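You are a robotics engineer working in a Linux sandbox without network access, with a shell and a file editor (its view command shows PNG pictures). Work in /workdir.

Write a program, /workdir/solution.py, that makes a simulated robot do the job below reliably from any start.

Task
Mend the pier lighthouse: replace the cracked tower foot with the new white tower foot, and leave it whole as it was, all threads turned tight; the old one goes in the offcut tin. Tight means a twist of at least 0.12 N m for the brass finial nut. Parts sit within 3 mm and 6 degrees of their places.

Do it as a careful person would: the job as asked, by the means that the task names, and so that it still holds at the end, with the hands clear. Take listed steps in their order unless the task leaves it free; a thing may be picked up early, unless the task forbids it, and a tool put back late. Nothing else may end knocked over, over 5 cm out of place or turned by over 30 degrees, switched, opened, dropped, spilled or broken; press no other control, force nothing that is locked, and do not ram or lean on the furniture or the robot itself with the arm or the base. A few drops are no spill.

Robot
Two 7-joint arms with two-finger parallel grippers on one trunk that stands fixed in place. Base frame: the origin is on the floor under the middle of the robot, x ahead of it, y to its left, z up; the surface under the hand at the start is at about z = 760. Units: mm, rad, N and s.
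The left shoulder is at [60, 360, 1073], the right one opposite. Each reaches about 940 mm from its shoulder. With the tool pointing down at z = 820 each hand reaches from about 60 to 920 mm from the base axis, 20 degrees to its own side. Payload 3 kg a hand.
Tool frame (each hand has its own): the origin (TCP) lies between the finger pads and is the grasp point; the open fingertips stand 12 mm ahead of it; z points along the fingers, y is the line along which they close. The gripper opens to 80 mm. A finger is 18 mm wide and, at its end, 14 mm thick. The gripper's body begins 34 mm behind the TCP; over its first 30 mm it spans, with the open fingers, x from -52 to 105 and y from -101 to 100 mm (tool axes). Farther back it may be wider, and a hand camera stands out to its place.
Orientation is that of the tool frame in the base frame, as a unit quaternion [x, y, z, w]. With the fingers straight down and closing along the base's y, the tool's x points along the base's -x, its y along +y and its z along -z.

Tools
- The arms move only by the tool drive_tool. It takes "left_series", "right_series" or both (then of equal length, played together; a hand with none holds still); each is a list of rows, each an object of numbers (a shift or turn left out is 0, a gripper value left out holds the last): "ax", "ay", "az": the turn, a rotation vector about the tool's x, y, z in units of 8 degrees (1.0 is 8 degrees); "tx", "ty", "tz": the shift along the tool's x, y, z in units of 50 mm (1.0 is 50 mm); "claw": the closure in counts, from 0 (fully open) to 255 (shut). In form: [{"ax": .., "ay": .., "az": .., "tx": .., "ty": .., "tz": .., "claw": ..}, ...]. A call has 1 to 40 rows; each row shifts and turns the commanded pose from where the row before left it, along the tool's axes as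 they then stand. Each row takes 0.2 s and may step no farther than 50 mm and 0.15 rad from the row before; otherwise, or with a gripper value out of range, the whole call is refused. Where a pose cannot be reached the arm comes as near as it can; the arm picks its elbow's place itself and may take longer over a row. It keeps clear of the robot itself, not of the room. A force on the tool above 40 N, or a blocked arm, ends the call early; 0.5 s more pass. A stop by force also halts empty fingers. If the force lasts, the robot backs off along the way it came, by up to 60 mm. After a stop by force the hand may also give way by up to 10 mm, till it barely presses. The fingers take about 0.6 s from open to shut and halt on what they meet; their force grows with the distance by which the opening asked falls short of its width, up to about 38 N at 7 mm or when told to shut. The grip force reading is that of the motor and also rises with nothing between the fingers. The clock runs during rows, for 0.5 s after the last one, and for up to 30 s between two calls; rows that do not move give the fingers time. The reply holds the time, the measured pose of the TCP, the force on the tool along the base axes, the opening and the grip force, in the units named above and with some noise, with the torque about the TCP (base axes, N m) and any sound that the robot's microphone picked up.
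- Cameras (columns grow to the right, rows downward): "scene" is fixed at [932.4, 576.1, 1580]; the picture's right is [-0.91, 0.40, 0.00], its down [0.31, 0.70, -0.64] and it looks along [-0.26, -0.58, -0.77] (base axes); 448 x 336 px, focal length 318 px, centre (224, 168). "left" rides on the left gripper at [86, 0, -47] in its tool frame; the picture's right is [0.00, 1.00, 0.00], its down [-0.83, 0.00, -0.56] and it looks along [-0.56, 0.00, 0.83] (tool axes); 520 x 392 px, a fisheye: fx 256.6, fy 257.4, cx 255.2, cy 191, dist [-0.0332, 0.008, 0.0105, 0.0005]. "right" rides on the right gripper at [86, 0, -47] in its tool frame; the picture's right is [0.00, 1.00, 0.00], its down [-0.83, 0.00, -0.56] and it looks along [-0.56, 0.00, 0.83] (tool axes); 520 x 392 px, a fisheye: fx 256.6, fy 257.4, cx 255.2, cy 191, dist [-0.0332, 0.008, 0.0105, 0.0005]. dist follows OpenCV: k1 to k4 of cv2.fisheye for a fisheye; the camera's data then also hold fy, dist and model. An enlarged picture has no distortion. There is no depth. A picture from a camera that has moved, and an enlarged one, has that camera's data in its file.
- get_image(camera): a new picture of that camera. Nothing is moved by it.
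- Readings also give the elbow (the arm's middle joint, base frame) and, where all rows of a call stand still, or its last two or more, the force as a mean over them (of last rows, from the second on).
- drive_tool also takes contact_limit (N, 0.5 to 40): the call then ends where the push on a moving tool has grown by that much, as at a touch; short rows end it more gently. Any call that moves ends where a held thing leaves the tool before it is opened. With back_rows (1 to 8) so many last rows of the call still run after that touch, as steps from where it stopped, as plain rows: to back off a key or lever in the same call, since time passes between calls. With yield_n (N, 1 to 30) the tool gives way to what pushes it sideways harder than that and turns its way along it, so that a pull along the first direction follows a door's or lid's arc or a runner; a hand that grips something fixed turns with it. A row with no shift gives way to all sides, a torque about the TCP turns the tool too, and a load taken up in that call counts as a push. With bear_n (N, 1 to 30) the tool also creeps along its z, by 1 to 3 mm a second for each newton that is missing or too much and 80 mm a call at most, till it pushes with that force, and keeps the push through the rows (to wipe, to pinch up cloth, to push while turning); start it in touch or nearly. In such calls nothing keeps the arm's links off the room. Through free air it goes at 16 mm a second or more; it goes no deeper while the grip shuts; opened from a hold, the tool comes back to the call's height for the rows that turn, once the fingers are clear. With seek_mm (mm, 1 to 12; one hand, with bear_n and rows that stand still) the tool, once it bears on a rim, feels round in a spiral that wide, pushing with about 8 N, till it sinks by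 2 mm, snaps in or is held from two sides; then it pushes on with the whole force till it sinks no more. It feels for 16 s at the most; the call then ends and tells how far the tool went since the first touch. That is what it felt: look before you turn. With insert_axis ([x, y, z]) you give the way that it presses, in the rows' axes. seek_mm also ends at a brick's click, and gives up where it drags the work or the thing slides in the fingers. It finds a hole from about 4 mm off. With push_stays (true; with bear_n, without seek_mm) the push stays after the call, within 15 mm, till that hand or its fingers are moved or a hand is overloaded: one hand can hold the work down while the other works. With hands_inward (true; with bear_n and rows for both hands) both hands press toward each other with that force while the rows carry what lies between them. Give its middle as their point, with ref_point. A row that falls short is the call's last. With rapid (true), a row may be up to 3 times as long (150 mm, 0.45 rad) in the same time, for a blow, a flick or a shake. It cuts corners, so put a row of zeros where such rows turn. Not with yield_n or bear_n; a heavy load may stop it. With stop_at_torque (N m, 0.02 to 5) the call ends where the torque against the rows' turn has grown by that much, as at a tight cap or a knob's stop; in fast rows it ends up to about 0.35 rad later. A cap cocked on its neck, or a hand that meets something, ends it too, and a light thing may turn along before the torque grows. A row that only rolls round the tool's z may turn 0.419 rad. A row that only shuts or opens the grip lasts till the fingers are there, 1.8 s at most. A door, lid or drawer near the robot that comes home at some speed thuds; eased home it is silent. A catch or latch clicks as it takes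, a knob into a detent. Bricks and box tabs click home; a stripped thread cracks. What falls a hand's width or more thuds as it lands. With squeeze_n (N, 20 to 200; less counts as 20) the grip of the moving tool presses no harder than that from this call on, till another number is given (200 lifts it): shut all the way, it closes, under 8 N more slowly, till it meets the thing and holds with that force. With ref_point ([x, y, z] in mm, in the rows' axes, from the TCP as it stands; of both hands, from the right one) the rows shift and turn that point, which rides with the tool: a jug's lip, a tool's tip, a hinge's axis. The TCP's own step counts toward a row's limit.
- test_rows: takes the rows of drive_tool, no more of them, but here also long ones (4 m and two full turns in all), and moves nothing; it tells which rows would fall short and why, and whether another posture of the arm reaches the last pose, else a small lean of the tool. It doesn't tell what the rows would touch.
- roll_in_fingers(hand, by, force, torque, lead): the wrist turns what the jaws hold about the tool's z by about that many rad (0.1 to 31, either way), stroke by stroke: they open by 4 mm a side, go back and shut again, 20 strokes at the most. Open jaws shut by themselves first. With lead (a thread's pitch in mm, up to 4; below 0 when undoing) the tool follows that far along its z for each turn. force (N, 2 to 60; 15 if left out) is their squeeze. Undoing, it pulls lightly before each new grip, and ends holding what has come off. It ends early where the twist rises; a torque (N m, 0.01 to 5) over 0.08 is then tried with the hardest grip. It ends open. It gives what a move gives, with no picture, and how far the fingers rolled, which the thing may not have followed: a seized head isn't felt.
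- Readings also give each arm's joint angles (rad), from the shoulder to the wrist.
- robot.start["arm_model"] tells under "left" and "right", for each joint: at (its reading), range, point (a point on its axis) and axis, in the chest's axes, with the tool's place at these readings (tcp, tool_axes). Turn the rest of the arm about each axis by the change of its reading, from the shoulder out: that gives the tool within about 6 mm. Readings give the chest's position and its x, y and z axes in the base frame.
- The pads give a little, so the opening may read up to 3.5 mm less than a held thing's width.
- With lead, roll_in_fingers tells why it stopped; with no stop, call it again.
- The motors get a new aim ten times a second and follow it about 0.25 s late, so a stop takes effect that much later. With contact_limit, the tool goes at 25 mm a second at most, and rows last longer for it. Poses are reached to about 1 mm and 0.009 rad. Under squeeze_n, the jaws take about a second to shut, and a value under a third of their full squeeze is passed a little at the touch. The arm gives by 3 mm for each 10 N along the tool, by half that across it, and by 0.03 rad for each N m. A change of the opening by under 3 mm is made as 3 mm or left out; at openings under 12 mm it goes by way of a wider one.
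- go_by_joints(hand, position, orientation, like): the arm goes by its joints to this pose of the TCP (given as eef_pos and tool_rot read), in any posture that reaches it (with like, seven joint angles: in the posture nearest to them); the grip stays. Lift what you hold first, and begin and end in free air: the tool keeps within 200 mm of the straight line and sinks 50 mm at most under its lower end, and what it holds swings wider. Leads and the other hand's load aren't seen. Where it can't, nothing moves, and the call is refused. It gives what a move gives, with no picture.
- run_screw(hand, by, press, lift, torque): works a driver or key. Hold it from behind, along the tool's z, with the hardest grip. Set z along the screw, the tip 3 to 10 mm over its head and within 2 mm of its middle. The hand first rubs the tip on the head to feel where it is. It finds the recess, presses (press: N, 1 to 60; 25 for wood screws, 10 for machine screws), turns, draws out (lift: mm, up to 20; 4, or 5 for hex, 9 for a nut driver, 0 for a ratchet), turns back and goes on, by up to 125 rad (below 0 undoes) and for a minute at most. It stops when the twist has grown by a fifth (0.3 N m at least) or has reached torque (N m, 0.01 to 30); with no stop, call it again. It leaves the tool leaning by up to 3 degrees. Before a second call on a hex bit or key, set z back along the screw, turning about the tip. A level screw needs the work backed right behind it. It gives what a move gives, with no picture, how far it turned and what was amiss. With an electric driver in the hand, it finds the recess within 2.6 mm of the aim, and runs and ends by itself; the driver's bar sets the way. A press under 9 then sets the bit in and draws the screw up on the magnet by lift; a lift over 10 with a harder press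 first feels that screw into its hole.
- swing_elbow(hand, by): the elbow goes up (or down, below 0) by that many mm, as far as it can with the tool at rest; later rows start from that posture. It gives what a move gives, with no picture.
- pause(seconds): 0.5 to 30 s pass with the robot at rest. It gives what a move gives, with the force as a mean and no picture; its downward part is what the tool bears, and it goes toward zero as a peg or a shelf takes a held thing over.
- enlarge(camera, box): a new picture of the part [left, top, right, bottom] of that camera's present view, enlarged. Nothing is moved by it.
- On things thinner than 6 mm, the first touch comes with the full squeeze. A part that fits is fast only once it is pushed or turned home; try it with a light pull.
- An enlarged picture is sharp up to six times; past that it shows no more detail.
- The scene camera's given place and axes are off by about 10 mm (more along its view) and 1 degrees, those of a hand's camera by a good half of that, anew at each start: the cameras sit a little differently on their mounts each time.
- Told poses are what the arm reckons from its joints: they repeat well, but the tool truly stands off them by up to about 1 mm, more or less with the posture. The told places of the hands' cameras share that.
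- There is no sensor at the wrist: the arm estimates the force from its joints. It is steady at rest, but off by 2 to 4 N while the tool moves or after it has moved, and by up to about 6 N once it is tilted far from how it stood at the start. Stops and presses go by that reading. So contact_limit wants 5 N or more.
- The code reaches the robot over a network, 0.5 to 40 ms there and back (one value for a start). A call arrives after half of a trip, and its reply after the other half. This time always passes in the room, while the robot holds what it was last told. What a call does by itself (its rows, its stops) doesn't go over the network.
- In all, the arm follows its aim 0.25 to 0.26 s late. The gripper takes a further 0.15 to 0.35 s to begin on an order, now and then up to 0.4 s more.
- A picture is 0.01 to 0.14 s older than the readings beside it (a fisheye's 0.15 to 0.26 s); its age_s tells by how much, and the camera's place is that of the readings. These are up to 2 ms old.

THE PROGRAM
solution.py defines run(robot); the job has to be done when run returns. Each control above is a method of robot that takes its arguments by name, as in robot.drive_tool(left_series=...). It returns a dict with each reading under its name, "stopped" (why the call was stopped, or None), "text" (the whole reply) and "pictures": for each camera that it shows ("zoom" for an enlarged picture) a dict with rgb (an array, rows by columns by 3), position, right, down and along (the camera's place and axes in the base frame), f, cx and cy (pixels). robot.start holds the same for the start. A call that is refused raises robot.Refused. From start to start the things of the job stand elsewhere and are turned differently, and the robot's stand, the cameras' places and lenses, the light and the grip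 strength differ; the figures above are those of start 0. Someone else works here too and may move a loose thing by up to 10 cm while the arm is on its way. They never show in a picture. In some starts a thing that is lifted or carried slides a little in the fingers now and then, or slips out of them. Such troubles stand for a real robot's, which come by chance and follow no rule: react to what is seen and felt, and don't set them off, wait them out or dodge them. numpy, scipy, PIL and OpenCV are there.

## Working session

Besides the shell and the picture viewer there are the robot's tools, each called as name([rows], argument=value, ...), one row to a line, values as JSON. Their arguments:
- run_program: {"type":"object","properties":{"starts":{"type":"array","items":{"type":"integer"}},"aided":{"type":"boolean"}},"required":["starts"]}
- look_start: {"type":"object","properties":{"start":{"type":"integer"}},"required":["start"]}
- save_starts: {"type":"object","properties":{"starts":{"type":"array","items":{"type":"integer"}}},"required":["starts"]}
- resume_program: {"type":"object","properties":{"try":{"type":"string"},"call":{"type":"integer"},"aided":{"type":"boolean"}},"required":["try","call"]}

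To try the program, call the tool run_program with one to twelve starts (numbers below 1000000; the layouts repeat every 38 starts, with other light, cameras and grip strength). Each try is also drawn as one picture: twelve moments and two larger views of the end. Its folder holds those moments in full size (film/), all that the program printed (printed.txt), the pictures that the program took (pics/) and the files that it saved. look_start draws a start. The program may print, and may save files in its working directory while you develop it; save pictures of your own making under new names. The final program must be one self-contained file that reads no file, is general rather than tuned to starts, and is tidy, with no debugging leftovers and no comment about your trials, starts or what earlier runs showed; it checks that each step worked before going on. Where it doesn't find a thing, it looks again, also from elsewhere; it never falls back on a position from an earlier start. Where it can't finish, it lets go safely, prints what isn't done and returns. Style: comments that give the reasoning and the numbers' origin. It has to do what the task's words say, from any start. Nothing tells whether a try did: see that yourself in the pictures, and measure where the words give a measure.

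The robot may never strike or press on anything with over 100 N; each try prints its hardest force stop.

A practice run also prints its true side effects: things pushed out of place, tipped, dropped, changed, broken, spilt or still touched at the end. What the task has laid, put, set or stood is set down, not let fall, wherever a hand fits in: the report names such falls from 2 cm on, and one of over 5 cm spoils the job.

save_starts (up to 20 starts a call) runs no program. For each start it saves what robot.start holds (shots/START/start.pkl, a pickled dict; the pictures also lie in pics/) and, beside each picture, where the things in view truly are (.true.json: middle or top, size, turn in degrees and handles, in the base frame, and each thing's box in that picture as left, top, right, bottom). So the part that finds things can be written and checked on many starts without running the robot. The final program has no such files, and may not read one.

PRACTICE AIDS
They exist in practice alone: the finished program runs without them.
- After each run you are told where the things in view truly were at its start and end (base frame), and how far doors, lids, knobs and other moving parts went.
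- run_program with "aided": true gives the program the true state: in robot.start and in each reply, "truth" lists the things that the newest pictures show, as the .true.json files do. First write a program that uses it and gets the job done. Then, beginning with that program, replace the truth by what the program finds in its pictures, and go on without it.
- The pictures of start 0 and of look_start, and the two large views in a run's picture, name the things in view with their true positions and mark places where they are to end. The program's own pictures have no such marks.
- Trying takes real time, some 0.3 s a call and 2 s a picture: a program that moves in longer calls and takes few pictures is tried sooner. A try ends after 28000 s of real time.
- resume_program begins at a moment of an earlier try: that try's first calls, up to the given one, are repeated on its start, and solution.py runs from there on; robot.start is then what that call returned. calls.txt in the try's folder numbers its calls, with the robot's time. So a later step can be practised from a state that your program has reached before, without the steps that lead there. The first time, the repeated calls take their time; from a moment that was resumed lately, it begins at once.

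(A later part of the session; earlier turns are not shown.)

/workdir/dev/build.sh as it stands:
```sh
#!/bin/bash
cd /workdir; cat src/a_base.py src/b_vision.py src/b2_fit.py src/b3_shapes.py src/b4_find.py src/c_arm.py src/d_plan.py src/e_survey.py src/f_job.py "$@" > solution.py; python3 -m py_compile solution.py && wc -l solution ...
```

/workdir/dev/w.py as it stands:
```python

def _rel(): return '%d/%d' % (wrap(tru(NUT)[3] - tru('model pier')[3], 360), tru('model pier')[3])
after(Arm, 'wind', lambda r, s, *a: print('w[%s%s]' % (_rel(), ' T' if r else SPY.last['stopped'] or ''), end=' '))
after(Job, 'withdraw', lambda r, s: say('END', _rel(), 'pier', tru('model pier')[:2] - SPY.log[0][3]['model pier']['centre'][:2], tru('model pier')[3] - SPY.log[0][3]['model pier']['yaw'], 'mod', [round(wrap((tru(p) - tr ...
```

run_program(starts=[342,359,379,413,414,416,1001,1002,1003,1004,1005,1006])

```text
start 342: the program ran to its end; ended at 946 s after 642 calls; force stops 0; side effects: none; picture: runs/027_start342/film.png
truly, at the start (base frame, mm): model pier middle [761.0, -169.0, 832.0], turned 135.0 degrees; white tower foot middle [915.0, -247.0, 778.0], turned 110.0 degrees; red tower top middle [761.0, -169.0, 833.0], turned 135.0 degrees; black gallery middle [761.0, -169.0, 856.0], turned 135.0 degrees; yellow lantern middle [761.0, -169.0, 869.0], turned 135.0 degrees; green roof middle [761.0, -169.0, 888.0], turned 135.0 degrees; brass finial nut middle [761.0, -169.0, 906.0], turned 135.0 degrees; cracked tower foot middle [761.0, -169.0, 800.0], turned 135.0 degrees; offcut tin top [850.0, 310.0, 761.0], turned 90.0 degrees; model submarine middle [481.0, -15.0, 859.0], turned 93.0 degrees; model aircraft carrier middle [464.0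, -204.0, 856.0], turned 90.0 degrees; tiny wide-winged bomber middle [552.0, -220.0, 788.0], turned 90.0 degrees; tiny swept-wing attack jet middle [555.0, -278.0, 786.0], turned 89.0 degrees; tiny mid-size delta jet middle [555.0, -309.0, 786.0], turned 90.0 degrees; ship nameplate middle [534.0, -207.0, 786.0], turned 90.0 degrees; aircraft sprue middle [576.0, -256.0, 778.0], turned 90.0 degrees
truly, at the end (base frame, mm): model pier middle [760.0, -170.0, 832.0], turned 134.0 degrees; white tower foot middle [759.0, -171.0, 800.0], turned 133.0 degrees; red tower top middle [760.0, -171.0, 833.0], turned 134.0 degrees; black gallery middle [760.0, -170.0, 856.0], turned 110.0 degrees; yellow lantern middle [759.0, -170.0, 869.0], turned 132.0 degrees; green roof middle [759.0, -170.0, 888.0], turned 102.0 degrees; brass finial nut middle [760.0, -170.0, 906.0], turned -97.0 degrees; cracked tower foot middle [849.0, 307.0, 782.0], turned 25.0 degrees; offcut tin top [850.0, 310.0, 761.0], turned 90.0 degrees; dial middle [580.0, 410.0, 808.0], turned to 0.0 degrees (shut 0.0, open 355.0); tiny mid-size delta jet middle [555.0, -309.0, 786.0], turned 90.0 degrees; kitchen timer middle [580.0, 410.0, 777.0], turned 90.0 degrees; model aircraft carrier middle [464.0, -204.0, 856.0], turned 90.0 degrees; wooden display base middle [449.0, -219.0, 775.0], turned 90.0 degrees; masking tape middle [600.0, 550.0, 772.0], turned 90.0 degrees; aircraft sprue middle [576.0, -256.0, 778.0], turned 90.0 degrees
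truly, parts that move: dial turns from 0 (shut) to 355 (open) degrees: 0 at the start, 0 to 0 on the way, 0 at the end; kitchen scale tare button slides from 0 (shut) to 2 (open) mm: -0 at the start, -0 to -0 on the way, -0 at the end; booklet cover turns from 0 (shut) to 180 (open) degrees: -0 at the start, -0 to -0 on the way, -0 at the end
Trying again: the red tower top slipped out of the fingers.
The lighthouse is mended and the cracked foot is in the tin.

start 359: the program ran to its end; ended at 939 s after 625 calls; force stops 0; side effects: none; picture: runs/027_start359/film.png
truly, at the start (base frame, mm): model pier middle [787.0, -186.0, 832.0], turned 145.0 degrees; white tower foot middle [925.0, -277.0, 778.0], turned 105.0 degrees; red tower top middle [787.0, -186.0, 833.0], turned 145.0 degrees; black gallery middle [787.0, -186.0, 856.0], turned 145.0 degrees; yellow lantern middle [787.0, -186.0, 869.0], turned 145.0 degrees; green roof middle [787.0, -186.0, 888.0], turned 145.0 degrees; brass finial nut middle [787.0, -186.0, 906.0], turned 145.0 degrees; cracked tower foot middle [787.0, -186.0, 800.0], turned 145.0 degrees; offcut tin top [850.0, 310.0, 761.0], turned 90.0 degrees; dial middle [580.0, 410.0, 808.0], turned to 0.0 degrees (shut 0.0, open 355.0); booklet cover middle [636.0, 70.0, 763.0], turned to -0.0 degrees (shut 0.0, open 180.0); instruction booklet middle [636.0, 70.0, 761.0], turned 89.0 degrees; plain light sprue rod middle [571.0, 60.0, 764.0], turned 90.0 degrees; light runner with three pins middle [582.0, 45.0, 765.0], turned 90.0 degrees; model submarine middle [481.0, -15.0, 859.0], turned 93.0 degrees; kitchen timer middle [580.0, 410.0, 777.0], turned 90.0 degrees
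truly, at the end (base frame, mm): model pier middle [786.0, -187.0, 832.0], turned 145.0 degrees; white tower foot middle [787.0, -186.0, 800.0], turned 82.0 degrees; red tower top middle [786.0, -186.0, 833.0], turned 143.0 degrees; black gallery middle [786.0, -186.0, 856.0], turned 143.0 degrees; yellow lantern middle [787.0, -186.0, 869.0], turned 101.0 degrees; green roof middle [787.0, -186.0, 888.0], turned 146.0 degrees; brass finial nut middle [786.0, -187.0, 906.0], turned -143.0 degrees; cracked tower foot middle [847.0, 308.0, 782.0], turned 76.0 degrees; offcut tin top [850.0, 310.0, 761.0], turned 90.0 degrees; dial middle [580.0, 410.0, 808.0], turned to 0.0 degrees (shut 0.0, open 355.0); kitchen timer middle [580.0, 410.0, 777.0], turned 90.0 degrees; model aircraft carrier middle [465.0, -204.0, 856.0], turned 90.0 degrees; wooden display base middle [450.0, -219.0, 775.0], turned 90.0 degrees; masking tape middle [600.0, 550.0, 772.0], turned 90.0 degrees; aircraft sprue middle [576.0, -256.0, 778.0], turned 90.0 degrees; ship nameplate middle [534.0, -206.0, 786.0], turned 90.0 degrees
truly, parts that move: dial turns from 0 (shut) to 355 (open) degrees: 0 at the start, 0 to 0 on the way, 0 at the end; booklet cover turns from 0 (shut) to 180 (open) degrees: -0 at the start, -0 to -0 on the way, -0 at the end; kitchen scale tare button slides from 0 (shut) to 2 (open) mm: -0 at the start, -0 to -0 on the way, -0 at the end; middle table drawer slides from 0 (shut) to 310 (open) mm: 0 at the start, 0 to 0 on the way, 0 at the end
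The lighthouse is mended and the cracked foot is in the tin.

start 379: the program ran to its end; ended at 1029 s after 707 calls; force stops 0; side effects: none; picture: runs/027_start379/film.png
truly, at the start (base frame, mm): model pier middle [801.0, -138.0, 832.0], turned 152.0 degrees; white tower foot middle [946.0, -214.0, 778.0], turned 113.0 degrees; red tower top middle [801.0, -138.0, 833.0], turned 152.0 degrees; black gallery middle [801.0, -138.0, 856.0], turned 152.0 degrees; yellow lantern middle [801.0, -138.0, 869.0], turned 152.0 degrees; green roof middle [801.0, -138.0, 888.0], turned 152.0 degrees; brass finial nut middle [801.0, -138.0, 906.0], turned 152.0 degrees; cracked tower foot middle [801.0, -138.0, 800.0], turned 152.0 degrees; offcut tin top [850.0, 310.0, 761.0], turned 90.0 degrees; model aircraft carrier middle [464.0, -204.0, 856.0], turned 90.0 degrees; tiny wide-winged bomber middle [552.0, -220.0, 788.0], turned 90.0 degrees; ship nameplate middle [534.0, -207.0, 786.0], turned 90.0 degrees; tiny swept-wing attack jet middle [555.0, -278.0, 786.0], turned 89.0 degrees; tiny mid-size delta jet middle [555.0, -309.0, 786.0], turned 90.0 degrees; wooden display base middle [449.0, -219.0, 775.0], turned 90.0 degrees; aircraft sprue middle [576.0, -256.0, 778.0], turned 90.0 degrees
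truly, at the end (base frame, mm): model pier middle [802.0, -139.0, 832.0], turned 152.0 degrees; white tower foot middle [802.0, -139.0, 800.0], turned 92.0 degrees; red tower top middle [802.0, -139.0, 833.0], turned 146.0 degrees; black gallery middle [802.0, -139.0, 856.0], turned 151.0 degrees; yellow lantern middle [802.0, -139.0, 869.0], turned 151.0 degrees; green roof middle [802.0, -139.0, 888.0], turned 151.0 degrees; brass finial nut middle [802.0, -139.0, 906.0], turned -131.0 degrees; cracked tower foot middle [849.0, 307.0, 782.0], turned 160.0 degrees; offcut tin top [850.0, 310.0, 761.0], turned 90.0 degrees; dial middle [580.0, 410.0, 808.0], turned to 0.0 degrees (shut 0.0, open 355.0); kitchen timer middle [580.0, 410.0, 777.0], turned 90.0 degrees; tiny mid-size delta jet middle [555.0, -309.0, 786.0], turned 90.0 degrees; model aircraft carrier middle [464.0, -204.0, 856.0], turned 90.0 degrees; wooden display base middle [449.0, -219.0, 775.0], turned 90.0 degrees; masking tape middle [600.0, 550.0, 772.0], turned 90.0 degrees; aircraft sprue middle [576.0, -256.0, 778.0], turned 90.0 degrees
truly, parts that move: dial turns from 0 (shut) to 355 (open) degrees: 0 at the start, 0 to 0 on the way, 0 at the end; booklet cover turns from 0 (shut) to 180 (open) degrees: -0 at the start, -0 to -0 on the way, -0 at the end; kitchen scale tare button slides from 0 (shut) to 2 (open) mm: -0 at the start, -0 to -0 on the way, -0 at the end; middle table drawer slides from 0 (shut) to 310 (open) mm: 0 at the start, 0 to 0 on the way, 0 at the end
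Trying again: the left arm has no way to its place.
Trying again: the left arm was stopped on its way.
The lighthouse is mended and the cracked foot is in the tin.

start 413: the program ran to its end; ended at 836 s after 562 calls; force stops 0; side effects: none; picture: runs/027_start413/film.png
truly, at the start (base frame, mm): model pier middle [593.0, -66.0, 832.0], turned -50.0 degrees; white tower foot middle [616.0, 61.0, 778.0], turned -91.0 degrees; red tower top middle [593.0, -66.0, 833.0], turned -50.0 degrees; black gallery middle [593.0, -66.0, 856.0], turned -50.0 degrees; yellow lantern middle [593.0, -66.0, 869.0], turned -50.0 degrees; green roof middle [593.0, -66.0, 888.0], turned -50.0 degrees; brass finial nut middle [593.0, -66.0, 906.0], turned -50.0 degrees; cracked tower foot middle [593.0, -66.0, 800.0], turned -50.0 degrees; offcut tin top [700.0, -560.0, 761.0], turned -90.0 degrees; tiny jet middle [640.0, -228.0, 764.0], turned -90.0 degrees; spare runner middle [640.0, -230.0, 762.0], turned -90.0 degrees; cork sanding block middle [640.0, -400.0, 772.0], turned -82.0 degrees; frigate hull middle [630.0, 190.0, 769.0], turned -93.0 degrees; destroyer hull middle [700.0, 200.0, 769.0], turned -78.0 degrees; tug hull middle [785.0, 200.0, 770.0], turned -85.0 degrees; dusting brush middle [615.0, -570.0, 776.0], turned -87.0 degrees
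truly, at the end (base frame, mm): model pier middle [592.0, -66.0, 832.0], turned -50.0 degrees; white tower foot middle [593.0, -66.0, 800.0], turned -110.0 degrees; red tower top middle [593.0, -65.0, 833.0], turned -50.0 degrees; black gallery middle [593.0, -65.0, 856.0], turned -50.0 degrees; yellow lantern middle [592.0, -66.0, 869.0], turned -51.0 degrees; green roof middle [592.0, -66.0, 888.0], turned -51.0 degrees; brass finial nut middle [592.0, -66.0, 906.0], turned -47.0 degrees; cracked tower foot middle [701.0, -559.0, 782.0], turned 141.0 degrees; offcut tin top [700.0, -560.0, 761.0], turned -90.0 degrees; cork sanding block middle [640.0, -400.0, 772.0], turned -82.0 degrees; blue detail brush middle [655.0, 419.0, 763.0], turned -93.0 degrees; dusting brush middle [615.0, -570.0, 776.0], turned -87.0 degrees; red paint brush middle [695.0, 429.0, 763.0], turned -86.0 degrees
truly, parts that move: middle table drawer slides from 0 (shut) to 310 (open) mm: 0 at the start, 0 to 0 on the way, 0 at the end; booklet cover turns from 0 (shut) to 180 (open) degrees: -0 at the start, -0 to -0 on the way, -0 at the end; dial turns from 0 (shut) to 355 (open) degrees: 0 at the start, 0 to 0 on the way, 0 at the end; kitchen scale tare button slides from 0 (shut) to 2 (open) mm: -0 at the start, -0 to -0 on the way, -0 at the end
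The lighthouse is mended and the cracked foot is in the tin.

start 414: the program ran to its end; ended at 857 s after 564 calls; force stops 0; side effects: none; picture: runs/027_start414/film.png
truly, at the start (base frame, mm): model pier middle [512.0, -88.0, 832.0], turned -113.0 degrees; white tower foot middle [624.0, 21.0, 778.0], turned -98.0 degrees; red tower top middle [512.0, -88.0, 833.0], turned -113.0 degrees; black gallery middle [512.0, -88.0, 856.0], turned -113.0 degrees; yellow lantern middle [512.0, -88.0, 869.0], turned -113.0 degrees; green roof middle [512.0, -88.0, 888.0], turned -113.0 degrees; brass finial nut middle [512.0, -88.0, 906.0], turned -113.0 degrees; cracked tower foot middle [512.0, -88.0, 800.0], turned -113.0 degrees; offcut tin top [700.0, -560.0, 761.0], turned -90.0 degrees; frigate hull middle [630.0, 190.0, 769.0], turned -93.0 degrees; destroyer hull middle [700.0, 200.0, 769.0], turned -78.0 degrees; tug hull middle [785.0, 200.0, 770.0], turned -85.0 degrees; tiny jet middle [640.0, -228.0, 764.0], turned -90.0 degrees; spare runner middle [640.0, -230.0, 762.0], turned -90.0 degrees
truly, at the end (base frame, mm): model pier middle [512.0, -88.0, 832.0], turned -113.0 degrees; white tower foot middle [512.0, -88.0, 800.0], turned -173.0 degrees; red tower top middle [512.0, -88.0, 833.0], turned -112.0 degrees; black gallery middle [512.0, -88.0, 856.0], turned -112.0 degrees; yellow lantern middle [512.0, -88.0, 869.0], turned -112.0 degrees; green roof middle [512.0, -87.0, 888.0], turned -112.0 degrees; brass finial nut middle [512.0, -88.0, 906.0], turned -118.0 degrees; cracked tower foot middle [700.0, -560.0, 782.0], turned 97.0 degrees; offcut tin top [700.0, -560.0, 761.0], turned -90.0 degrees;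 cork sanding block middle [640.0, -400.0, 772.0], turned -82.0 degrees; blue detail brush middle [655.0, 419.0, 763.0], turned -93.0 degrees; dusting brush middle [615.0, -570.0, 776.0], turned -87.0 degrees; red paint brush middle [695.0, 429.0, 763.0], turned -86.0 degrees
truly, parts that move: middle table drawer slides from 0 (shut) to 310 (open) mm: 0 at the start, 0 to 0 on the way, 0 at the end; right table drawer slides from 0 (shut) to 310 (open) mm: 0 at the start, 0 to 0 on the way, 0 at the end; dial turns from 0 (shut) to 355 (open) degrees: 0 at the start, 0 to 0 on the way, 0 at the end
The lighthouse is mended and the cracked foot is in the tin.

start 416: the program ran to its end; ended at 830 s after 557 calls; force stops 0; side effects: none; picture: runs/027_start416/film.png
truly, at the start (base frame, mm): model pier middle [407.0, -75.0, 832.0], turned -125.0 degrees; white tower foot middle [529.0, -8.0, 778.0], turned -110.0 degrees; red tower top middle [407.0, -75.0, 833.0], turned -125.0 degrees; black gallery middle [407.0, -75.0, 856.0], turned -125.0 degrees; yellow lantern middle [407.0, -75.0, 869.0], turned -125.0 degrees; green roof middle [407.0, -75.0, 888.0], turned -125.0 degrees; brass finial nut middle [407.0, -75.0, 906.0], turned -125.0 degrees; cracked tower foot middle [407.0, -75.0, 800.0], turned -125.0 degrees; offcut tin top [600.0, -610.0, 761.0], turned -90.0 degrees; destroyer hull middle [600.0, 150.0, 769.0], turned -78.0 degrees; tug hull middle [685.0, 150.0, 770.0], turned -85.0 degrees; frigate hull middle [530.0, 140.0, 769.0], turned -93.0 degrees; tiny wide delta jet middle [850.0, 10.0, 768.0], turned -90.0 degrees; tiny short-winged fighter middle [848.0, -26.0, 768.0], turned -90.0 degrees; tiny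 narrow delta jet middle [847.0, -64.0, 769.0], turned -90.0 degrees; aircraft sprue middle [874.0, -44.0, 778.0], turned -90.0 degrees
truly, at the end (base frame, mm): model pier middle [407.0, -75.0, 832.0], turned -125.0 degrees; white tower foot middle [407.0, -75.0, 800.0], turned 175.0 degrees; red tower top middle [407.0, -75.0, 833.0], turned -125.0 degrees; black gallery middle [407.0, -75.0, 856.0], turned -125.0 degrees; yellow lantern middle [407.0, -75.0, 869.0], turned -125.0 degrees; green roof middle [406.0, -75.0, 888.0], turned -127.0 degrees; brass finial nut middle [407.0, -75.0, 906.0], turned -73.0 degrees; cracked tower foot middle [603.0, -610.0, 782.0], turned -146.0 degrees; offcut tin top [600.0, -610.0, 761.0], turned -90.0 degrees; cork sanding block middle [540.0, -450.0, 772.0], turned -82.0 degrees; blue detail brush middle [555.0, 369.0, 763.0], turned -93.0 degrees; red paint brush middle [595.0, 379.0, 763.0], turned -86.0 degrees; tiny jet middle [540.0, -278.0, 764.0], turned -90.0 degrees; spare runner middle [540.0, -280.0, 762.0], turned -90.0 degrees; dusting brush middle [515.0, -620.0, 776.0], turned -87.0 degrees; offcut tin middle [600.0, -610.0, 774.0], turned -96.0 degrees
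truly, parts that move: kitchen scale tare button slides from 0 (shut) to 2 (open) mm: -0 at the start, -0 to -0 on the way, -0 at the end; left table drawer slides from 0 (shut) to 310 (open) mm: 0 at the start, 0 to 0 on the way, 0 at the end; middle table drawer slides from 0 (shut) to 310 (open) mm: 0 at the start, 0 to 0 on the way, 0 at the end; right table drawer slides from 0 (shut) to 310 (open) mm: 0 at the start, 0 to 0 on the way, 0 at the end; dial turns from 0 (shut) to 355 (open) degrees: 0 at the start, 0 to 0 on the way, 0 at the end
The lighthouse is mended and the cracked foot is in the tin.

start 1001: the program ran to its end; ended at 847 s after 559 calls; force stops 0; side effects: none; picture: runs/027_start1001/film.png
truly, at the start (base frame, mm): model pier middle [479.0, -100.0, 832.0], turned -105.0 degrees; white tower foot middle [555.0, 43.0, 778.0], turned -68.0 degrees; red tower top middle [479.0, -100.0, 833.0], turned -105.0 degrees; black gallery middle [479.0, -100.0, 856.0], turned -105.0 degrees; yellow lantern middle [479.0, -100.0, 869.0], turned -105.0 degrees; green roof middle [479.0, -100.0, 888.0], turned -105.0 degrees; brass finial nut middle [479.0, -100.0, 906.0], turned -105.0 degrees; cracked tower foot middle [479.0, -100.0, 800.0], turned -105.0 degrees; offcut tin top [600.0, -560.0, 761.0], turned -90.0 degrees; dusting brush middle [515.0, -570.0, 776.0], turned -87.0 degrees; cork sanding block middle [540.0, -400.0, 772.0], turned -82.0 degrees; offcut tin middle [600.0, -560.0, 774.0], turned -96.0 degrees; frigate hull middle [530.0, 190.0, 769.0], turned -93.0 degrees; destroyer hull middle [600.0, 200.0, 769.0], turned -78.0 degrees; tug hull middle [685.0, 200.0, 770.0], turned -85.0 degrees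; tiny jet middle [540.0, -228.0, 764.0], turned -90.0 degrees
truly, at the end (base frame, mm): model pier middle [479.0, -100.0, 832.0], turned -105.0 degrees; white tower foot middle [479.0, -100.0, 800.0], turned 75.0 degrees; red tower top middle [479.0, -100.0, 833.0], turned -105.0 degrees; black gallery middle [479.0, -100.0, 856.0], turned -103.0 degrees; yellow lantern middle [479.0, -100.0, 869.0], turned -104.0 degrees; green roof middle [479.0, -100.0, 888.0], turned -104.0 degrees; brass finial nut middle [479.0, -100.0, 906.0], turned 14.0 degrees; cracked tower foot middle [600.0, -559.0, 782.0], turned -18.0 degrees; offcut tin top [600.0, -560.0, 761.0], turned -90.0 degrees; cork sanding block middle [540.0, -400.0, 772.0], turned -82.0 degrees; blue detail brush middle [555.0, 419.0, 763.0], turned -93.0 degrees; dusting brush middle [515.0, -570.0, 776.0], turned -87.0 degrees; red paint brush middle [595.0, 429.0, 763.0], turned -86.0 degrees; offcut tin middle [600.0, -560.0, 774.0], turned -96.0 degrees; tiny jet middle [540.0, -228.0, 764.0], turned -90.0 degrees; spare runner middle [540.0, -230.0, 762.0], turned -90.0 degrees
truly, parts that move: kitchen scale tare button slides from 0 (shut) to 2 (open) mm: -0 at the start, -0 to -0 on the way, -0 at the end; booklet cover turns from 0 (shut) to 180 (open) degrees: -0 at the start, -0 to -0 on the way, -0 at the end; dial turns from 0 (shut) to 355 (open) degrees: 0 at the start, 0 to 0 on the way, 0 at the end
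The lighthouse is mended and the cracked foot is in the tin.

start 1002: the program ran to its end; ended at 842 s after 564 calls; force stops 0; side effects: none; picture: runs/027_start1002/film.png
truly, at the start (base frame, mm): model pier middle [410.0, -158.0, 832.0], turned -123.0 degrees; white tower foot middle [497.0, -48.0, 778.0], turned -92.0 degrees; red tower top middle [410.0, -158.0, 833.0], turned -123.0 degrees; black gallery middle [410.0, -158.0, 856.0], turned -123.0 degrees; yellow lantern middle [410.0, -158.0, 869.0], turned -123.0 degrees; green roof middle [410.0, -158.0, 888.0], turned -123.0 degrees; brass finial nut middle [410.0, -158.0, 906.0], turned -123.0 degrees; cracked tower foot middle [410.0, -158.0, 800.0], turned -123.0 degrees; offcut tin top [600.0, -560.0, 761.0], turned -90.0 degrees; dusting brush middle [515.0, -570.0, 776.0], turned -87.0 degrees; cork sanding block middle [540.0, -400.0, 772.0], turned -82.0 degrees; offcut tin middle [600.0, -560.0, 774.0], turned -96.0 degrees; frigate hull middle [530.0, 190.0, 769.0], turned -93.0 degrees; tiny jet middle [540.0, -228.0, 764.0], turned -90.0 degrees; spare runner middle [540.0, -230.0, 762.0], turned -90.0 degrees; destroyer hull middle [600.0, 200.0, 769.0], turned -78.0 degrees
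truly, at the end (base frame, mm): model pier middle [410.0, -158.0, 832.0], turned -123.0 degrees; white tower foot middle [410.0, -158.0, 800.0], turned -63.0 degrees; red tower top middle [409.0, -158.0, 833.0], turned -123.0 degrees; black gallery middle [409.0, -158.0, 856.0], turned -123.0 degrees; yellow lantern middle [409.0, -158.0, 869.0], turned -123.0 degrees; green roof middle [409.0, -158.0, 888.0], turned -130.0 degrees; brass finial nut middle [410.0, -158.0, 906.0], turned -135.0 degrees; cracked tower foot middle [600.0, -559.0, 782.0], turned 159.0 degrees; offcut tin top [600.0, -560.0, 761.0], turned -90.0 degrees; cork sanding block middle [540.0, -400.0, 772.0], turned -82.0 degrees; blue detail brush middle [555.0, 419.0, 763.0], turned -93.0 degrees; dusting brush middle [515.0, -570.0, 776.0], turned -87.0 degrees; red paint brush middle [595.0, 429.0, 763.0], turned -86.0 degrees; offcut tin middle [600.0, -560.0, 774.0], turned -96.0 degrees; tiny jet middle [540.0, -228.0, 764.0], turned -90.0 degrees; spare runner middle [540.0, -230.0, 762.0], turned -90.0 degrees
truly, parts that move: kitchen scale tare button slides from 0 (shut) to 2 (open) mm: -0 at the start, -0 to -0 on the way, -0 at the end; middle table drawer slides from 0 (shut) to 310 (open) mm: 0 at the start, 0 to 0 on the way, 0 at the end; right table drawer slides from 0 (shut) to 310 (open) mm: 0 at the start, 0 to 0 on the way, 0 at the end; booklet cover turns from 0 (shut) to 180 (open) degrees: -0 at the start, -0 to -0 on the way, -0 at the end; dial turns from 0 (shut) to 355 (open) degrees: 0 at the start, 0 to 0 on the way, 0 at the end
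The lighthouse is mended and the cracked foot is in the tin.

start 1003: the program ran to its end; ended at 925 s after 629 calls; force stops 0; side effects: none; picture: runs/027_start1003/film.png
truly, at the start (base frame, mm): model pier middle [457.0, -146.0, 832.0], turned -92.0 degrees; white tower foot middle [511.0, 24.0, 778.0], turned -77.0 degrees; red tower top middle [457.0, -146.0, 833.0], turned -92.0 degrees; black gallery middle [457.0, -146.0, 856.0], turned -92.0 degrees; yellow lantern middle [457.0, -146.0, 869.0], turned -92.0 degrees; green roof middle [457.0, -146.0, 888.0], turned -92.0 degrees; brass finial nut middle [457.0, -146.0, 906.0], turned -92.0 degrees; cracked tower foot middle [457.0, -146.0, 800.0], turned -92.0 degrees; offcut tin top [600.0, -560.0, 761.0], turned -90.0 degrees; cork sanding block middle [540.0, -400.0, 772.0], turned -82.0 degrees; dusting brush middle [515.0, -570.0, 776.0], turned -87.0 degrees; offcut tin middle [600.0, -560.0, 774.0], turned -96.0 degrees; frigate hull middle [530.0, 190.0, 769.0], turned -93.0 degrees; destroyer hull middle [600.0, 200.0, 769.0], turned -78.0 degrees; tiny jet middle [540.0, -228.0, 764.0], turned -90.0 degrees; spare runner middle [540.0, -230.0, 762.0], turned -90.0 degrees
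truly, at the end (base frame, mm): model pier middle [457.0, -146.0, 832.0], turned -92.0 degrees; white tower foot middle [457.0, -147.0, 800.0], turned -93.0 degrees; red tower top middle [457.0, -146.0, 833.0], turned -86.0 degrees; black gallery middle [457.0, -146.0, 856.0], turned -86.0 degrees; yellow lantern middle [457.0, -146.0, 869.0], turned -86.0 degrees; green roof middle [457.0, -147.0, 888.0], turned -92.0 degrees; brass finial nut middle [457.0, -146.0, 906.0], turned -36.0 degrees; cracked tower foot middle [600.0, -559.0, 782.0], turned -173.0 degrees; offcut tin top [600.0, -560.0, 761.0], turned -90.0 degrees; cork sanding block middle [540.0, -400.0, 772.0], turned -82.0 degrees; blue detail brush middle [555.0, 419.0, 763.0], turned -93.0 degrees; dusting brush middle [515.0, -570.0, 776.0], turned -87.0 degrees; red paint brush middle [595.0, 429.0, 763.0], turned -86.0 degrees; offcut tin middle [600.0, -560.0, 774.0], turned -96.0 degrees; tiny jet middle [540.0, -228.0, 764.0], turned -90.0 degrees; spare runner middle [540.0, -230.0, 762.0], turned -90.0 degrees
truly, parts that move: kitchen scale tare button slides from 0 (shut) to 2 (open) mm: -0 at the start, -0 to -0 on the way, -0 at the end; middle table drawer slides from 0 (shut) to 310 (open) mm: 0 at the start, 0 to 0 on the way, 0 at the end; dial turns from 0 (shut) to 355 (open) degrees: 0 at the start, 0 to 0 on the way, 0 at the end; booklet cover turns from 0 (shut) to 180 (open) degrees: -0 at the start, -0 to -0 on the way, -0 at the end
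Trying again: the red tower top slipped out of the fingers.
Trying again: the gallery stuck on the rod.
The lighthouse is mended and the cracked foot is in the tin.

start 1004: the program ran to its end; ended at 849 s after 578 calls; force stops 0; side effects: none; picture: runs/027_start1004/film.png
truly, at the start (base frame, mm): model pier middle [442.0, 52.0, 832.0], turned -126.0 degrees; white tower foot middle [542.0, 32.0, 778.0], turned -105.0 degrees; red tower top middle [442.0, 52.0, 833.0], turned -126.0 degrees; black gallery middle [442.0, 52.0, 856.0], turned -126.0 degrees; yellow lantern middle [442.0, 52.0, 869.0], turned -126.0 degrees; green roof middle [442.0, 52.0, 888.0], turned -126.0 degrees; brass finial nut middle [442.0, 52.0, 906.0], turned -126.0 degrees; cracked tower foot middle [442.0, 52.0, 800.0], turned -126.0 degrees; offcut tin top [650.0, -560.0, 761.0], turned -90.0 degrees; cork sanding block middle [590.0, -400.0, 772.0], turned -82.0 degrees; tiny jet middle [590.0, -228.0, 764.0], turned -90.0 degrees; spare runner middle [590.0, -230.0, 762.0], turned -90.0 degrees; frigate hull middle [580.0, 190.0, 769.0], turned -93.0 degrees; destroyer hull middle [650.0, 200.0, 769.0], turned -78.0 degrees; tug hull middle [735.0, 200.0, 770.0], turned -85.0 degrees; offcut tin middle [650.0, -560.0, 774.0], turned -96.0 degrees
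truly, at the end (base frame, mm): model pier middle [441.0, 53.0, 832.0], turned -126.0 degrees; white tower foot middle [441.0, 52.0, 800.0], turned -127.0 degrees; red tower top middle [441.0, 52.0, 833.0], turned -127.0 degrees; black gallery middle [441.0, 52.0, 856.0], turned -127.0 degrees; yellow lantern middle [441.0, 52.0, 869.0], turned -131.0 degrees; green roof middle [441.0, 52.0, 888.0], turned -138.0 degrees; brass finial nut middle [441.0, 53.0, 906.0], turned -51.0 degrees; cracked tower foot middle [648.0, -559.0, 782.0], turned 50.0 degrees; offcut tin top [650.0, -560.0, 761.0], turned -90.0 degrees; cork sanding block middle [590.0, -400.0, 772.0], turned -82.0 degrees; blue detail brush middle [605.0, 419.0, 763.0], turned -93.0 degrees; dusting brush middle [565.0, -570.0, 776.0], turned -87.0 degrees; red paint brush middle [645.0, 429.0, 763.0], turned -86.0 degrees; offcut tin middle [650.0, -560.0, 774.0], turned -96.0 degrees; tiny jet middle [590.0, -228.0, 764.0], turned -90.0 degrees; spare runner middle [590.0, -230.0, 762.0], turned -90.0 degrees
truly, parts that move: middle table drawer slides from 0 (shut) to 310 (open) mm: 0 at the start, 0 to 0 on the way, 0 at the end; right table drawer slides from 0 (shut) to 310 (open) mm: 0 at the start, 0 to 0 on the way, 0 at the end; kitchen scale tare button slides from 0 (shut) to 2 (open) mm: -0 at the start, -0 to -0 on the way, -0 at the end; booklet cover turns from 0 (shut) to 180 (open) degrees: -0 at the start, -0 to -0 on the way, -0 at the end; dial turns from 0 (shut) to 355 (open) degrees: 0 at the start, 0 to 0 on the way, 0 at the end
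The lighthouse is mended and the cracked foot is in the tin.

start 1005: the program ran to its end; ended at 912 s after 609 calls; force stops 0; side effects: none; picture: runs/027_start1005/film.png
truly, at the start (base frame, mm): model pier middle [787.0, -186.0, 832.0], turned 145.0 degrees; white tower foot middle [924.0, -277.0, 778.0], turned 105.0 degrees; red tower top middle [787.0, -186.0, 833.0], turned 145.0 degrees; black gallery middle [787.0, -186.0, 856.0], turned 145.0 degrees; yellow lantern middle [787.0, -186.0, 869.0], turned 145.0 degrees; green roof middle [787.0, -186.0, 888.0], turned 145.0 degrees; brass finial nut middle [787.0, -186.0, 906.0], turned 145.0 degrees; cracked tower foot middle [787.0, -186.0, 800.0], turned 145.0 degrees; offcut tin top [850.0, 310.0, 761.0], turned 90.0 degrees; tiny swept-wing attack jet middle [555.0, -278.0, 786.0], turned 89.0 degrees; tiny mid-size delta jet middle [555.0, -309.0, 786.0], turned 90.0 degrees; tiny wide-winged bomber middle [552.0, -220.0, 788.0], turned 90.0 degrees; aircraft sprue middle [576.0, -256.0, 778.0], turned 90.0 degrees; model aircraft carrier middle [464.0, -204.0, 856.0], turned 90.0 degrees; ship nameplate middle [534.0, -207.0, 786.0], turned 90.0 degrees; tiny short-winged fighter middle [602.0, -274.0, 768.0], turned 90.0 degrees
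truly, at the end (base frame, mm): model pier middle [788.0, -187.0, 832.0], turned 145.0 degrees; white tower foot middle [787.0, -187.0, 800.0], turned 85.0 degrees; red tower top middle [788.0, -187.0, 833.0], turned 144.0 degrees; black gallery middle [788.0, -187.0, 856.0], turned 144.0 degrees; yellow lantern middle [788.0, -187.0, 869.0], turned 144.0 degrees; green roof middle [788.0, -187.0, 888.0], turned 146.0 degrees; brass finial nut middle [788.0, -187.0, 906.0], turned -119.0 degrees; cracked tower foot middle [850.0, 307.0, 782.0], turned 49.0 degrees; offcut tin top [850.0, 310.0, 761.0], turned 90.0 degrees; dial middle [580.0, 410.0, 808.0], turned to 0.0 degrees (shut 0.0, open 355.0); kitchen timer middle [580.0, 410.0, 777.0], turned 90.0 degrees; tiny mid-size delta jet middle [555.0, -309.0, 786.0], turned 90.0 degrees; model aircraft carrier middle [464.0, -204.0, 856.0], turned 90.0 degrees; wooden display base middle [449.0, -219.0, 775.0], turned 90.0 degrees; masking tape middle [600.0, 550.0, 772.0], turned 90.0 degrees; aircraft sprue middle [576.0, -256.0, 778.0], turned 90.0 degrees
truly, parts that move: dial turns from 0 (shut) to 355 (open) degrees: 0 at the start, 0 to 0 on the way, 0 at the end; kitchen scale tare button slides from 0 (shut) to 2 (open) mm: -0 at the start, -0 to -0 on the way, -0 at the end; booklet cover turns from 0 (shut) to 180 (open) degrees: -0 at the start, -0 to -0 on the way, -0 at the end
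The lighthouse is mended and the cracked foot is in the tin.

start 1006: the program ran to its end; ended at 830 s after 565 calls; force stops 0; side effects: none; picture: runs/027_start1006/film.png
truly, at the start (base frame, mm): model pier middle [641.0, -89.0, 832.0], turned -105.0 degrees; white tower foot middle [603.0, 8.0, 778.0], turned -79.0 degrees; red tower top middle [641.0, -89.0, 833.0], turned -105.0 degrees; black gallery middle [641.0, -89.0, 856.0], turned -105.0 degrees; yellow lantern middle [641.0, -89.0, 869.0], turned -105.0 degrees; green roof middle [641.0, -89.0, 888.0], turned -105.0 degrees; brass finial nut middle [641.0, -89.0, 906.0], turned -105.0 degrees; cracked tower foot middle [641.0, -89.0, 800.0], turned -105.0 degrees; offcut tin top [700.0, -560.0, 761.0], turned -90.0 degrees; tiny jet middle [640.0, -228.0, 764.0], turned -90.0 degrees; spare runner middle [640.0, -230.0, 762.0], turned -90.0 degrees; cork sanding block middle [640.0, -400.0, 772.0], turned -82.0 degrees
truly, at the end (base frame, mm): model pier middle [641.0, -89.0, 832.0], turned -105.0 degrees; white tower foot middle [641.0, -89.0, 800.0], turned -46.0 degrees; red tower top middle [641.0, -89.0, 833.0], turned -106.0 degrees; black gallery middle [641.0, -89.0, 856.0], turned -106.0 degrees; yellow lantern middle [641.0, -89.0, 869.0], turned -106.0 degrees; green roof middle [641.0, -89.0, 888.0], turned -107.0 degrees; brass finial nut middle [641.0, -89.0, 906.0], turned -93.0 degrees; cracked tower foot middle [702.0, -561.0, 782.0], turned 85.0 degrees; offcut tin top [700.0, -560.0, 761.0], turned -90.0 degrees; cork sanding block middle [640.0, -400.0, 772.0], turned -82.0 degrees; blue detail brush middle [655.0, 419.0, 763.0], turned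 -93.0 degrees; dusting brush middle [615.0, -570.0, 776.0], turned -87.0 degrees; red paint brush middle [695.0, 429.0, 763.0], turned -86.0 degrees
truly, parts that move: middle table drawer slides from 0 (shut) to 310 (open) mm: 0 at the start, 0 to 0 on the way, 0 at the end; booklet cover turns from 0 (shut) to 180 (open) degrees: -0 at the start, -0 to -0 on the way, -0 at the end; dial turns from 0 (shut) to 355 (open) degrees: 0 at the start, 0 to 0 on the way, 0 at the end
The lighthouse is mended and the cracked foot is in the tin.
```

```bash
cd /workdir && ls runs/027_start379; head -c 600 runs/027_start379/calls.txt; echo; grep -n roll_in runs/027_start379/calls.txt | cut -c1-300; sed -n 290,400p runs/027_start379/calls.txt | cut -c1-170
```

```text
calls.txt
film
film.png
pics
printed.txt
solution.py
1 13.0 s drive_tool
2 13.0 s test_rows
3 15.1 s drive_tool
4 15.1 s test_rows
5 17.0 s drive_tool
6 17.7 s drive_tool
7 18.4 s drive_tool
8 18.4 s get_image
9 22.7 s drive_tool
10 22.7 s enlarge
11 28.0 s test_rows
12 29.3 s drive_tool
13 30.0 s drive_tool
14 32.3 s drive_tool
15 33.0 s drive_tool
16 33.0 s enlarge
17 34.1 s drive_tool
18 35.4 s drive_tool
19 36.1 s drive_tool
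20 36.1 s enlarge
21 37.1 s drive_tool
22 39.2 s drive_tool
23 39.9 s drive_tool
24 39.9 s enlarge
25 40.8 s drive_tool
26 42.1 s drive_tool
27 42.9 s drive_tool
28 42.9 s enlarge
29 49.8 s drive_tool
30 50.7 s drive_too
626:626 902.5 s roll_in_fingers
634:634 914.1 s roll_in_fingers
642:642 926.0 s roll_in_fingers
650:650 938.8 s roll_in_fingers
658:658 958.0 s roll_in_fingers
666:666 976.6 s roll_in_fingers
674:674 994.7 s roll_in_fingers
290 402.1 s drive_tool
291 402.8 s drive_tool
292 406.4 s drive_tool
293 408.0 s drive_tool
294 409.5 s drive_tool
295 410.7 s drive_tool
296 410.7 s test_rows
297 410.7 s test_rows
298 410.7 s test_rows
299 415.2 s drive_tool
300 415.2 s test_rows
301 416.9 s drive_tool
302 424.2 s drive_tool
303 427.5 s drive_tool
304 428.2 s drive_tool
305 429.6 s drive_tool
306 430.8 s drive_tool
307 431.9 s drive_tool
308 432.6 s drive_tool
309 432.6 s enlarge
310 433.8 s drive_tool
311 435.9 s drive_tool
312 435.9 s test_rows
313 435.9 s test_rows
314 435.9 s test_rows
315 437.8 s drive_tool
316 437.8 s test_rows
317 442.5 s drive_tool
318 444.2 s drive_tool
319 444.9 s drive_tool
320 444.9 s enlarge
321 446.3 s drive_tool
322 447.1 s drive_tool
323 451.4 s drive_tool
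324 453.0 s drive_tool
325 454.9 s drive_tool
326 455.9 s drive_tool
327 455.9 s test_rows
328 457.6 s drive_tool
329 464.6 s drive_tool
330 468.4 s drive_tool
331 469.2 s drive_tool
332 470.5 s drive_tool
333 471.6 s drive_tool
334 472.7 s drive_tool
335 473.4 s drive_tool
336 473.4 s enlarge
337 474.6 s drive_tool
338 476.8 s drive_tool
339 476.8 s test_rows
340 478.6 s drive_tool
341 480.3 s drive_tool
342 481.0 s drive_tool
343 481.0 s enlarge
344 482.2 s drive_tool
345 482.9 s drive_tool
346 488.4 s drive_tool
347 490.0 s drive_tool
348 492.5 s drive_tool
349 493.6 s drive_tool
350 493.6 s test_rows
351 493.6 s test_rows
352 493.6 s test_rows
353 498.5 s drive_tool
354 498.5 s test_rows
355 502.6 s drive_tool
356 509.3 s drive_tool
357 513.3 s drive_tool
358 514.0 s drive_tool
359 515.5 s drive_tool
360 516.4 s drive_tool
361 517.5 s drive_tool
362 518.3 s drive_tool
363 518.3 s enlarge
364 520.2 s drive_tool
365 522.1 s drive_tool
366 522.1 s test_rows
367 522.1 s test_rows
368 527.6 s drive_tool
369 528.0 s test_rows
370 532.1 s drive_tool
371 538.7 s drive_tool
372 539.4 s drive_tool
373 539.5 s enlarge
374 540.6 s drive_tool
375 541.5 s drive_tool
376 543.4 s drive_tool
377 545.0 s drive_tool
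378 547.6 s drive_tool
379 547.6 s test_rows
380 547.6 s test_rows
381 547.6 s test_rows
382 552.3 s drive_tool
383 552.4 s test_rows
384 556.4 s drive_tool
385 558.9 s drive_tool
386 559.6 s drive_tool
387 559.6 s enlarge
388 560.7 s drive_tool
389 566.9 s drive_tool
390 567.6 s drive_tool
391 569.3 s drive_tool
392 570.4 s drive_tool
393 571.5 s drive_tool
394 572.2 s drive_tool
395 572.2 s enlarge
396 573.2 s drive_tool
397 575.1 s drive_tool
398 575.1 s test_rows
399 575.1 s test_rows
400 580.4 s drive_tool
```

View /workdir/runs/027_start379/film.png

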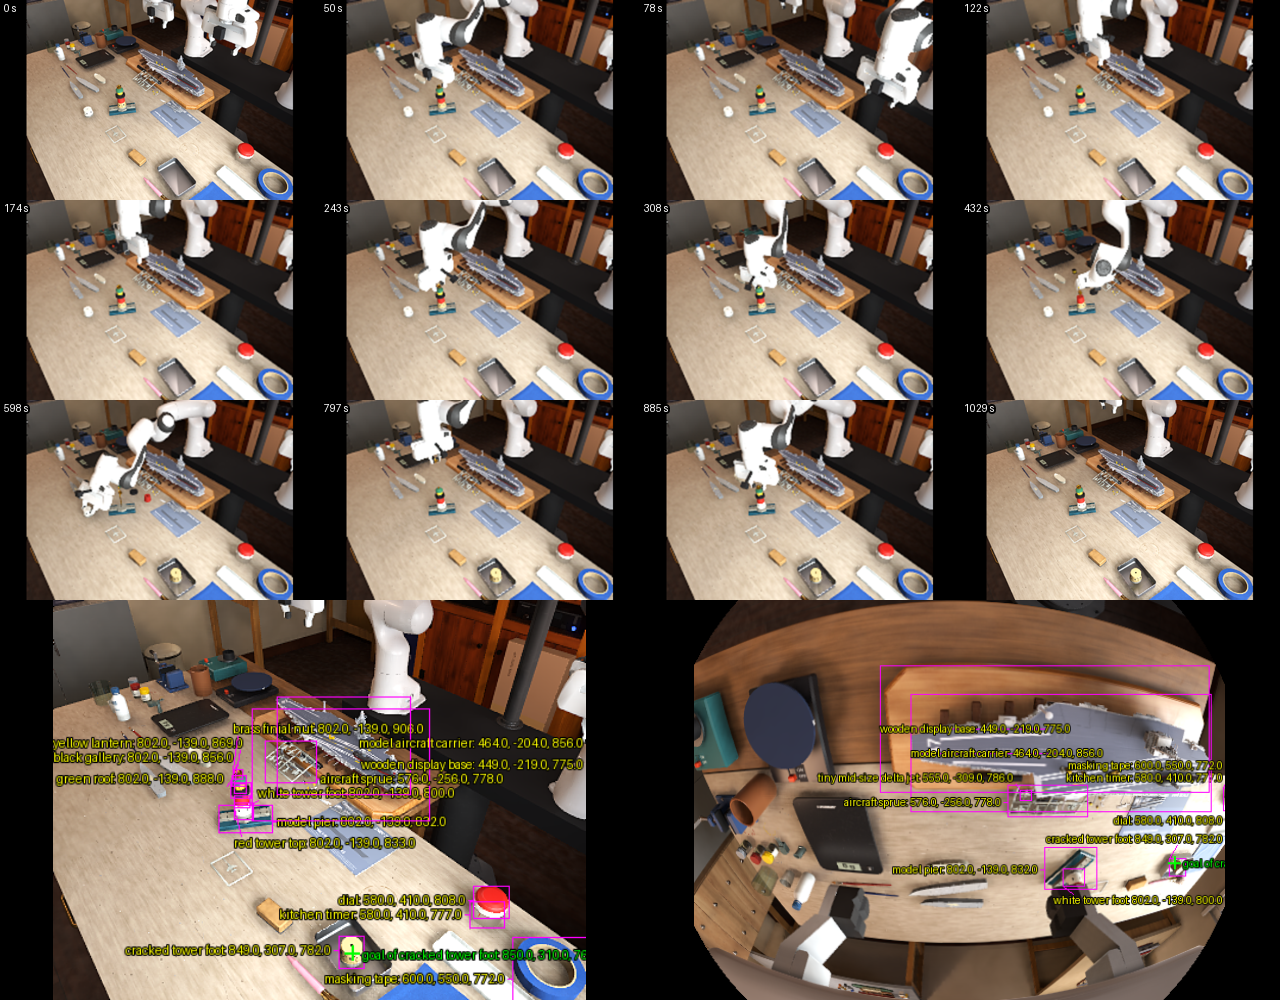

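```bash
cd /workdir && dev/build.sh dev/spy.py dev/w.py; sed -n 28,135p runs/027_start379/calls.txt | awk '{printf "%s %s %s; ", $1,$2,$4}'
```

```text
1418 solution.py
28 42.9 enlarge; 29 49.8 drive_tool; 30 50.7 drive_tool; 31 50.7 test_rows; 32 53.9 drive_tool; 33 53.9 test_rows; 34 56.2 drive_tool; 35 56.9 drive_tool; 36 57.6 drive_tool; 37 57.6 get_image; 38 60.0 drive_tool; 39 60.0 enlarge; 40 61.8 test_rows; 41 61.8 test_rows; 42 61.8 test_rows; 43 63.5 drive_tool; 44 63.5 test_rows; 45 63.5 test_rows; 46 63.5 test_rows; 47 64.2 drive_tool; 48 64.3 test_rows; 49 65.0 drive_tool; 50 66.8 go_by_joints; 51 66.8 test_rows; 52 66.8 test_rows; 53 78.2 drive_tool; 54 78.2 test_rows; 55 79.7 drive_tool; 56 79.7 test_rows; 57 83.0 drive_tool; 58 84.5 drive_tool; 59 85.2 drive_tool; 60 85.2 get_image; 61 89.4 drive_tool; 62 89.4 enlarge; 63 91.3 drive_tool; 64 91.3 test_rows; 65 94.0 drive_tool; 66 94.0 test_rows; 67 96.3 drive_tool; 68 97.0 drive_tool; 69 97.7 drive_tool; 70 97.7 get_image; 71 100.0 drive_tool; 72 100.0 enlarge; 73 101.7 test_rows; 74 103.2 drive_tool; 75 115.3 drive_tool; 76 115.3 test_rows; 77 118.6 drive_tool; 78 118.6 test_rows; 79 121.1 drive_tool; 80 121.8 drive_tool; 81 122.6 drive_tool; 82 122.6 get_image; 83 126.8 drive_tool; 84 126.8 enlarge; 85 128.7 drive_tool; 86 128.7 test_rows; 87 131.2 drive_tool; 88 131.2 test_rows; 89 133.7 drive_tool; 90 134.4 drive_tool; 91 135.1 drive_tool; 92 135.1 get_image; 93 137.2 drive_tool; 94 137.2 enlarge; 95 138.7 test_rows; 96 138.7 test_rows; 97 138.7 test_rows; 98 140.6 drive_tool; 99 140.6 test_rows; 100 140.7 test_rows; 101 140.7 test_rows; 102 141.4 drive_tool; 103 141.4 test_rows; 104 142.1 drive_tool; 105 143.9 go_by_joints; 106 143.9 test_rows; 107 146.6 drive_tool; 108 149.2 drive_tool; 109 149.9 drive_tool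; 110 151.3 drive_tool; 111 152.0 drive_tool; 112 152.0 enlarge; 113 152.9 drive_tool; 114 154.3 drive_tool; 115 155.0 drive_tool; 116 155.0 enlarge; 117 155.9 drive_tool; 118 158.0 drive_tool; 119 158.7 drive_tool; 120 158.7 enlarge; 121 159.6 drive_tool; 122 160.9 drive_tool; 123 161.7 drive_tool; 124 161.7 enlarge; 125 164.6 drive_tool; 126 166.5 drive_tool; 127 166.5 test_rows; 128 170.7 drive_tool; 129 170.7 test_rows; 130 173.2 drive_tool; 131 173.9 drive_tool; 132 174.6 drive_tool; 133 174.6 get_image; 134 177.3 drive_tool; 135 177.3 enlarge; 
```

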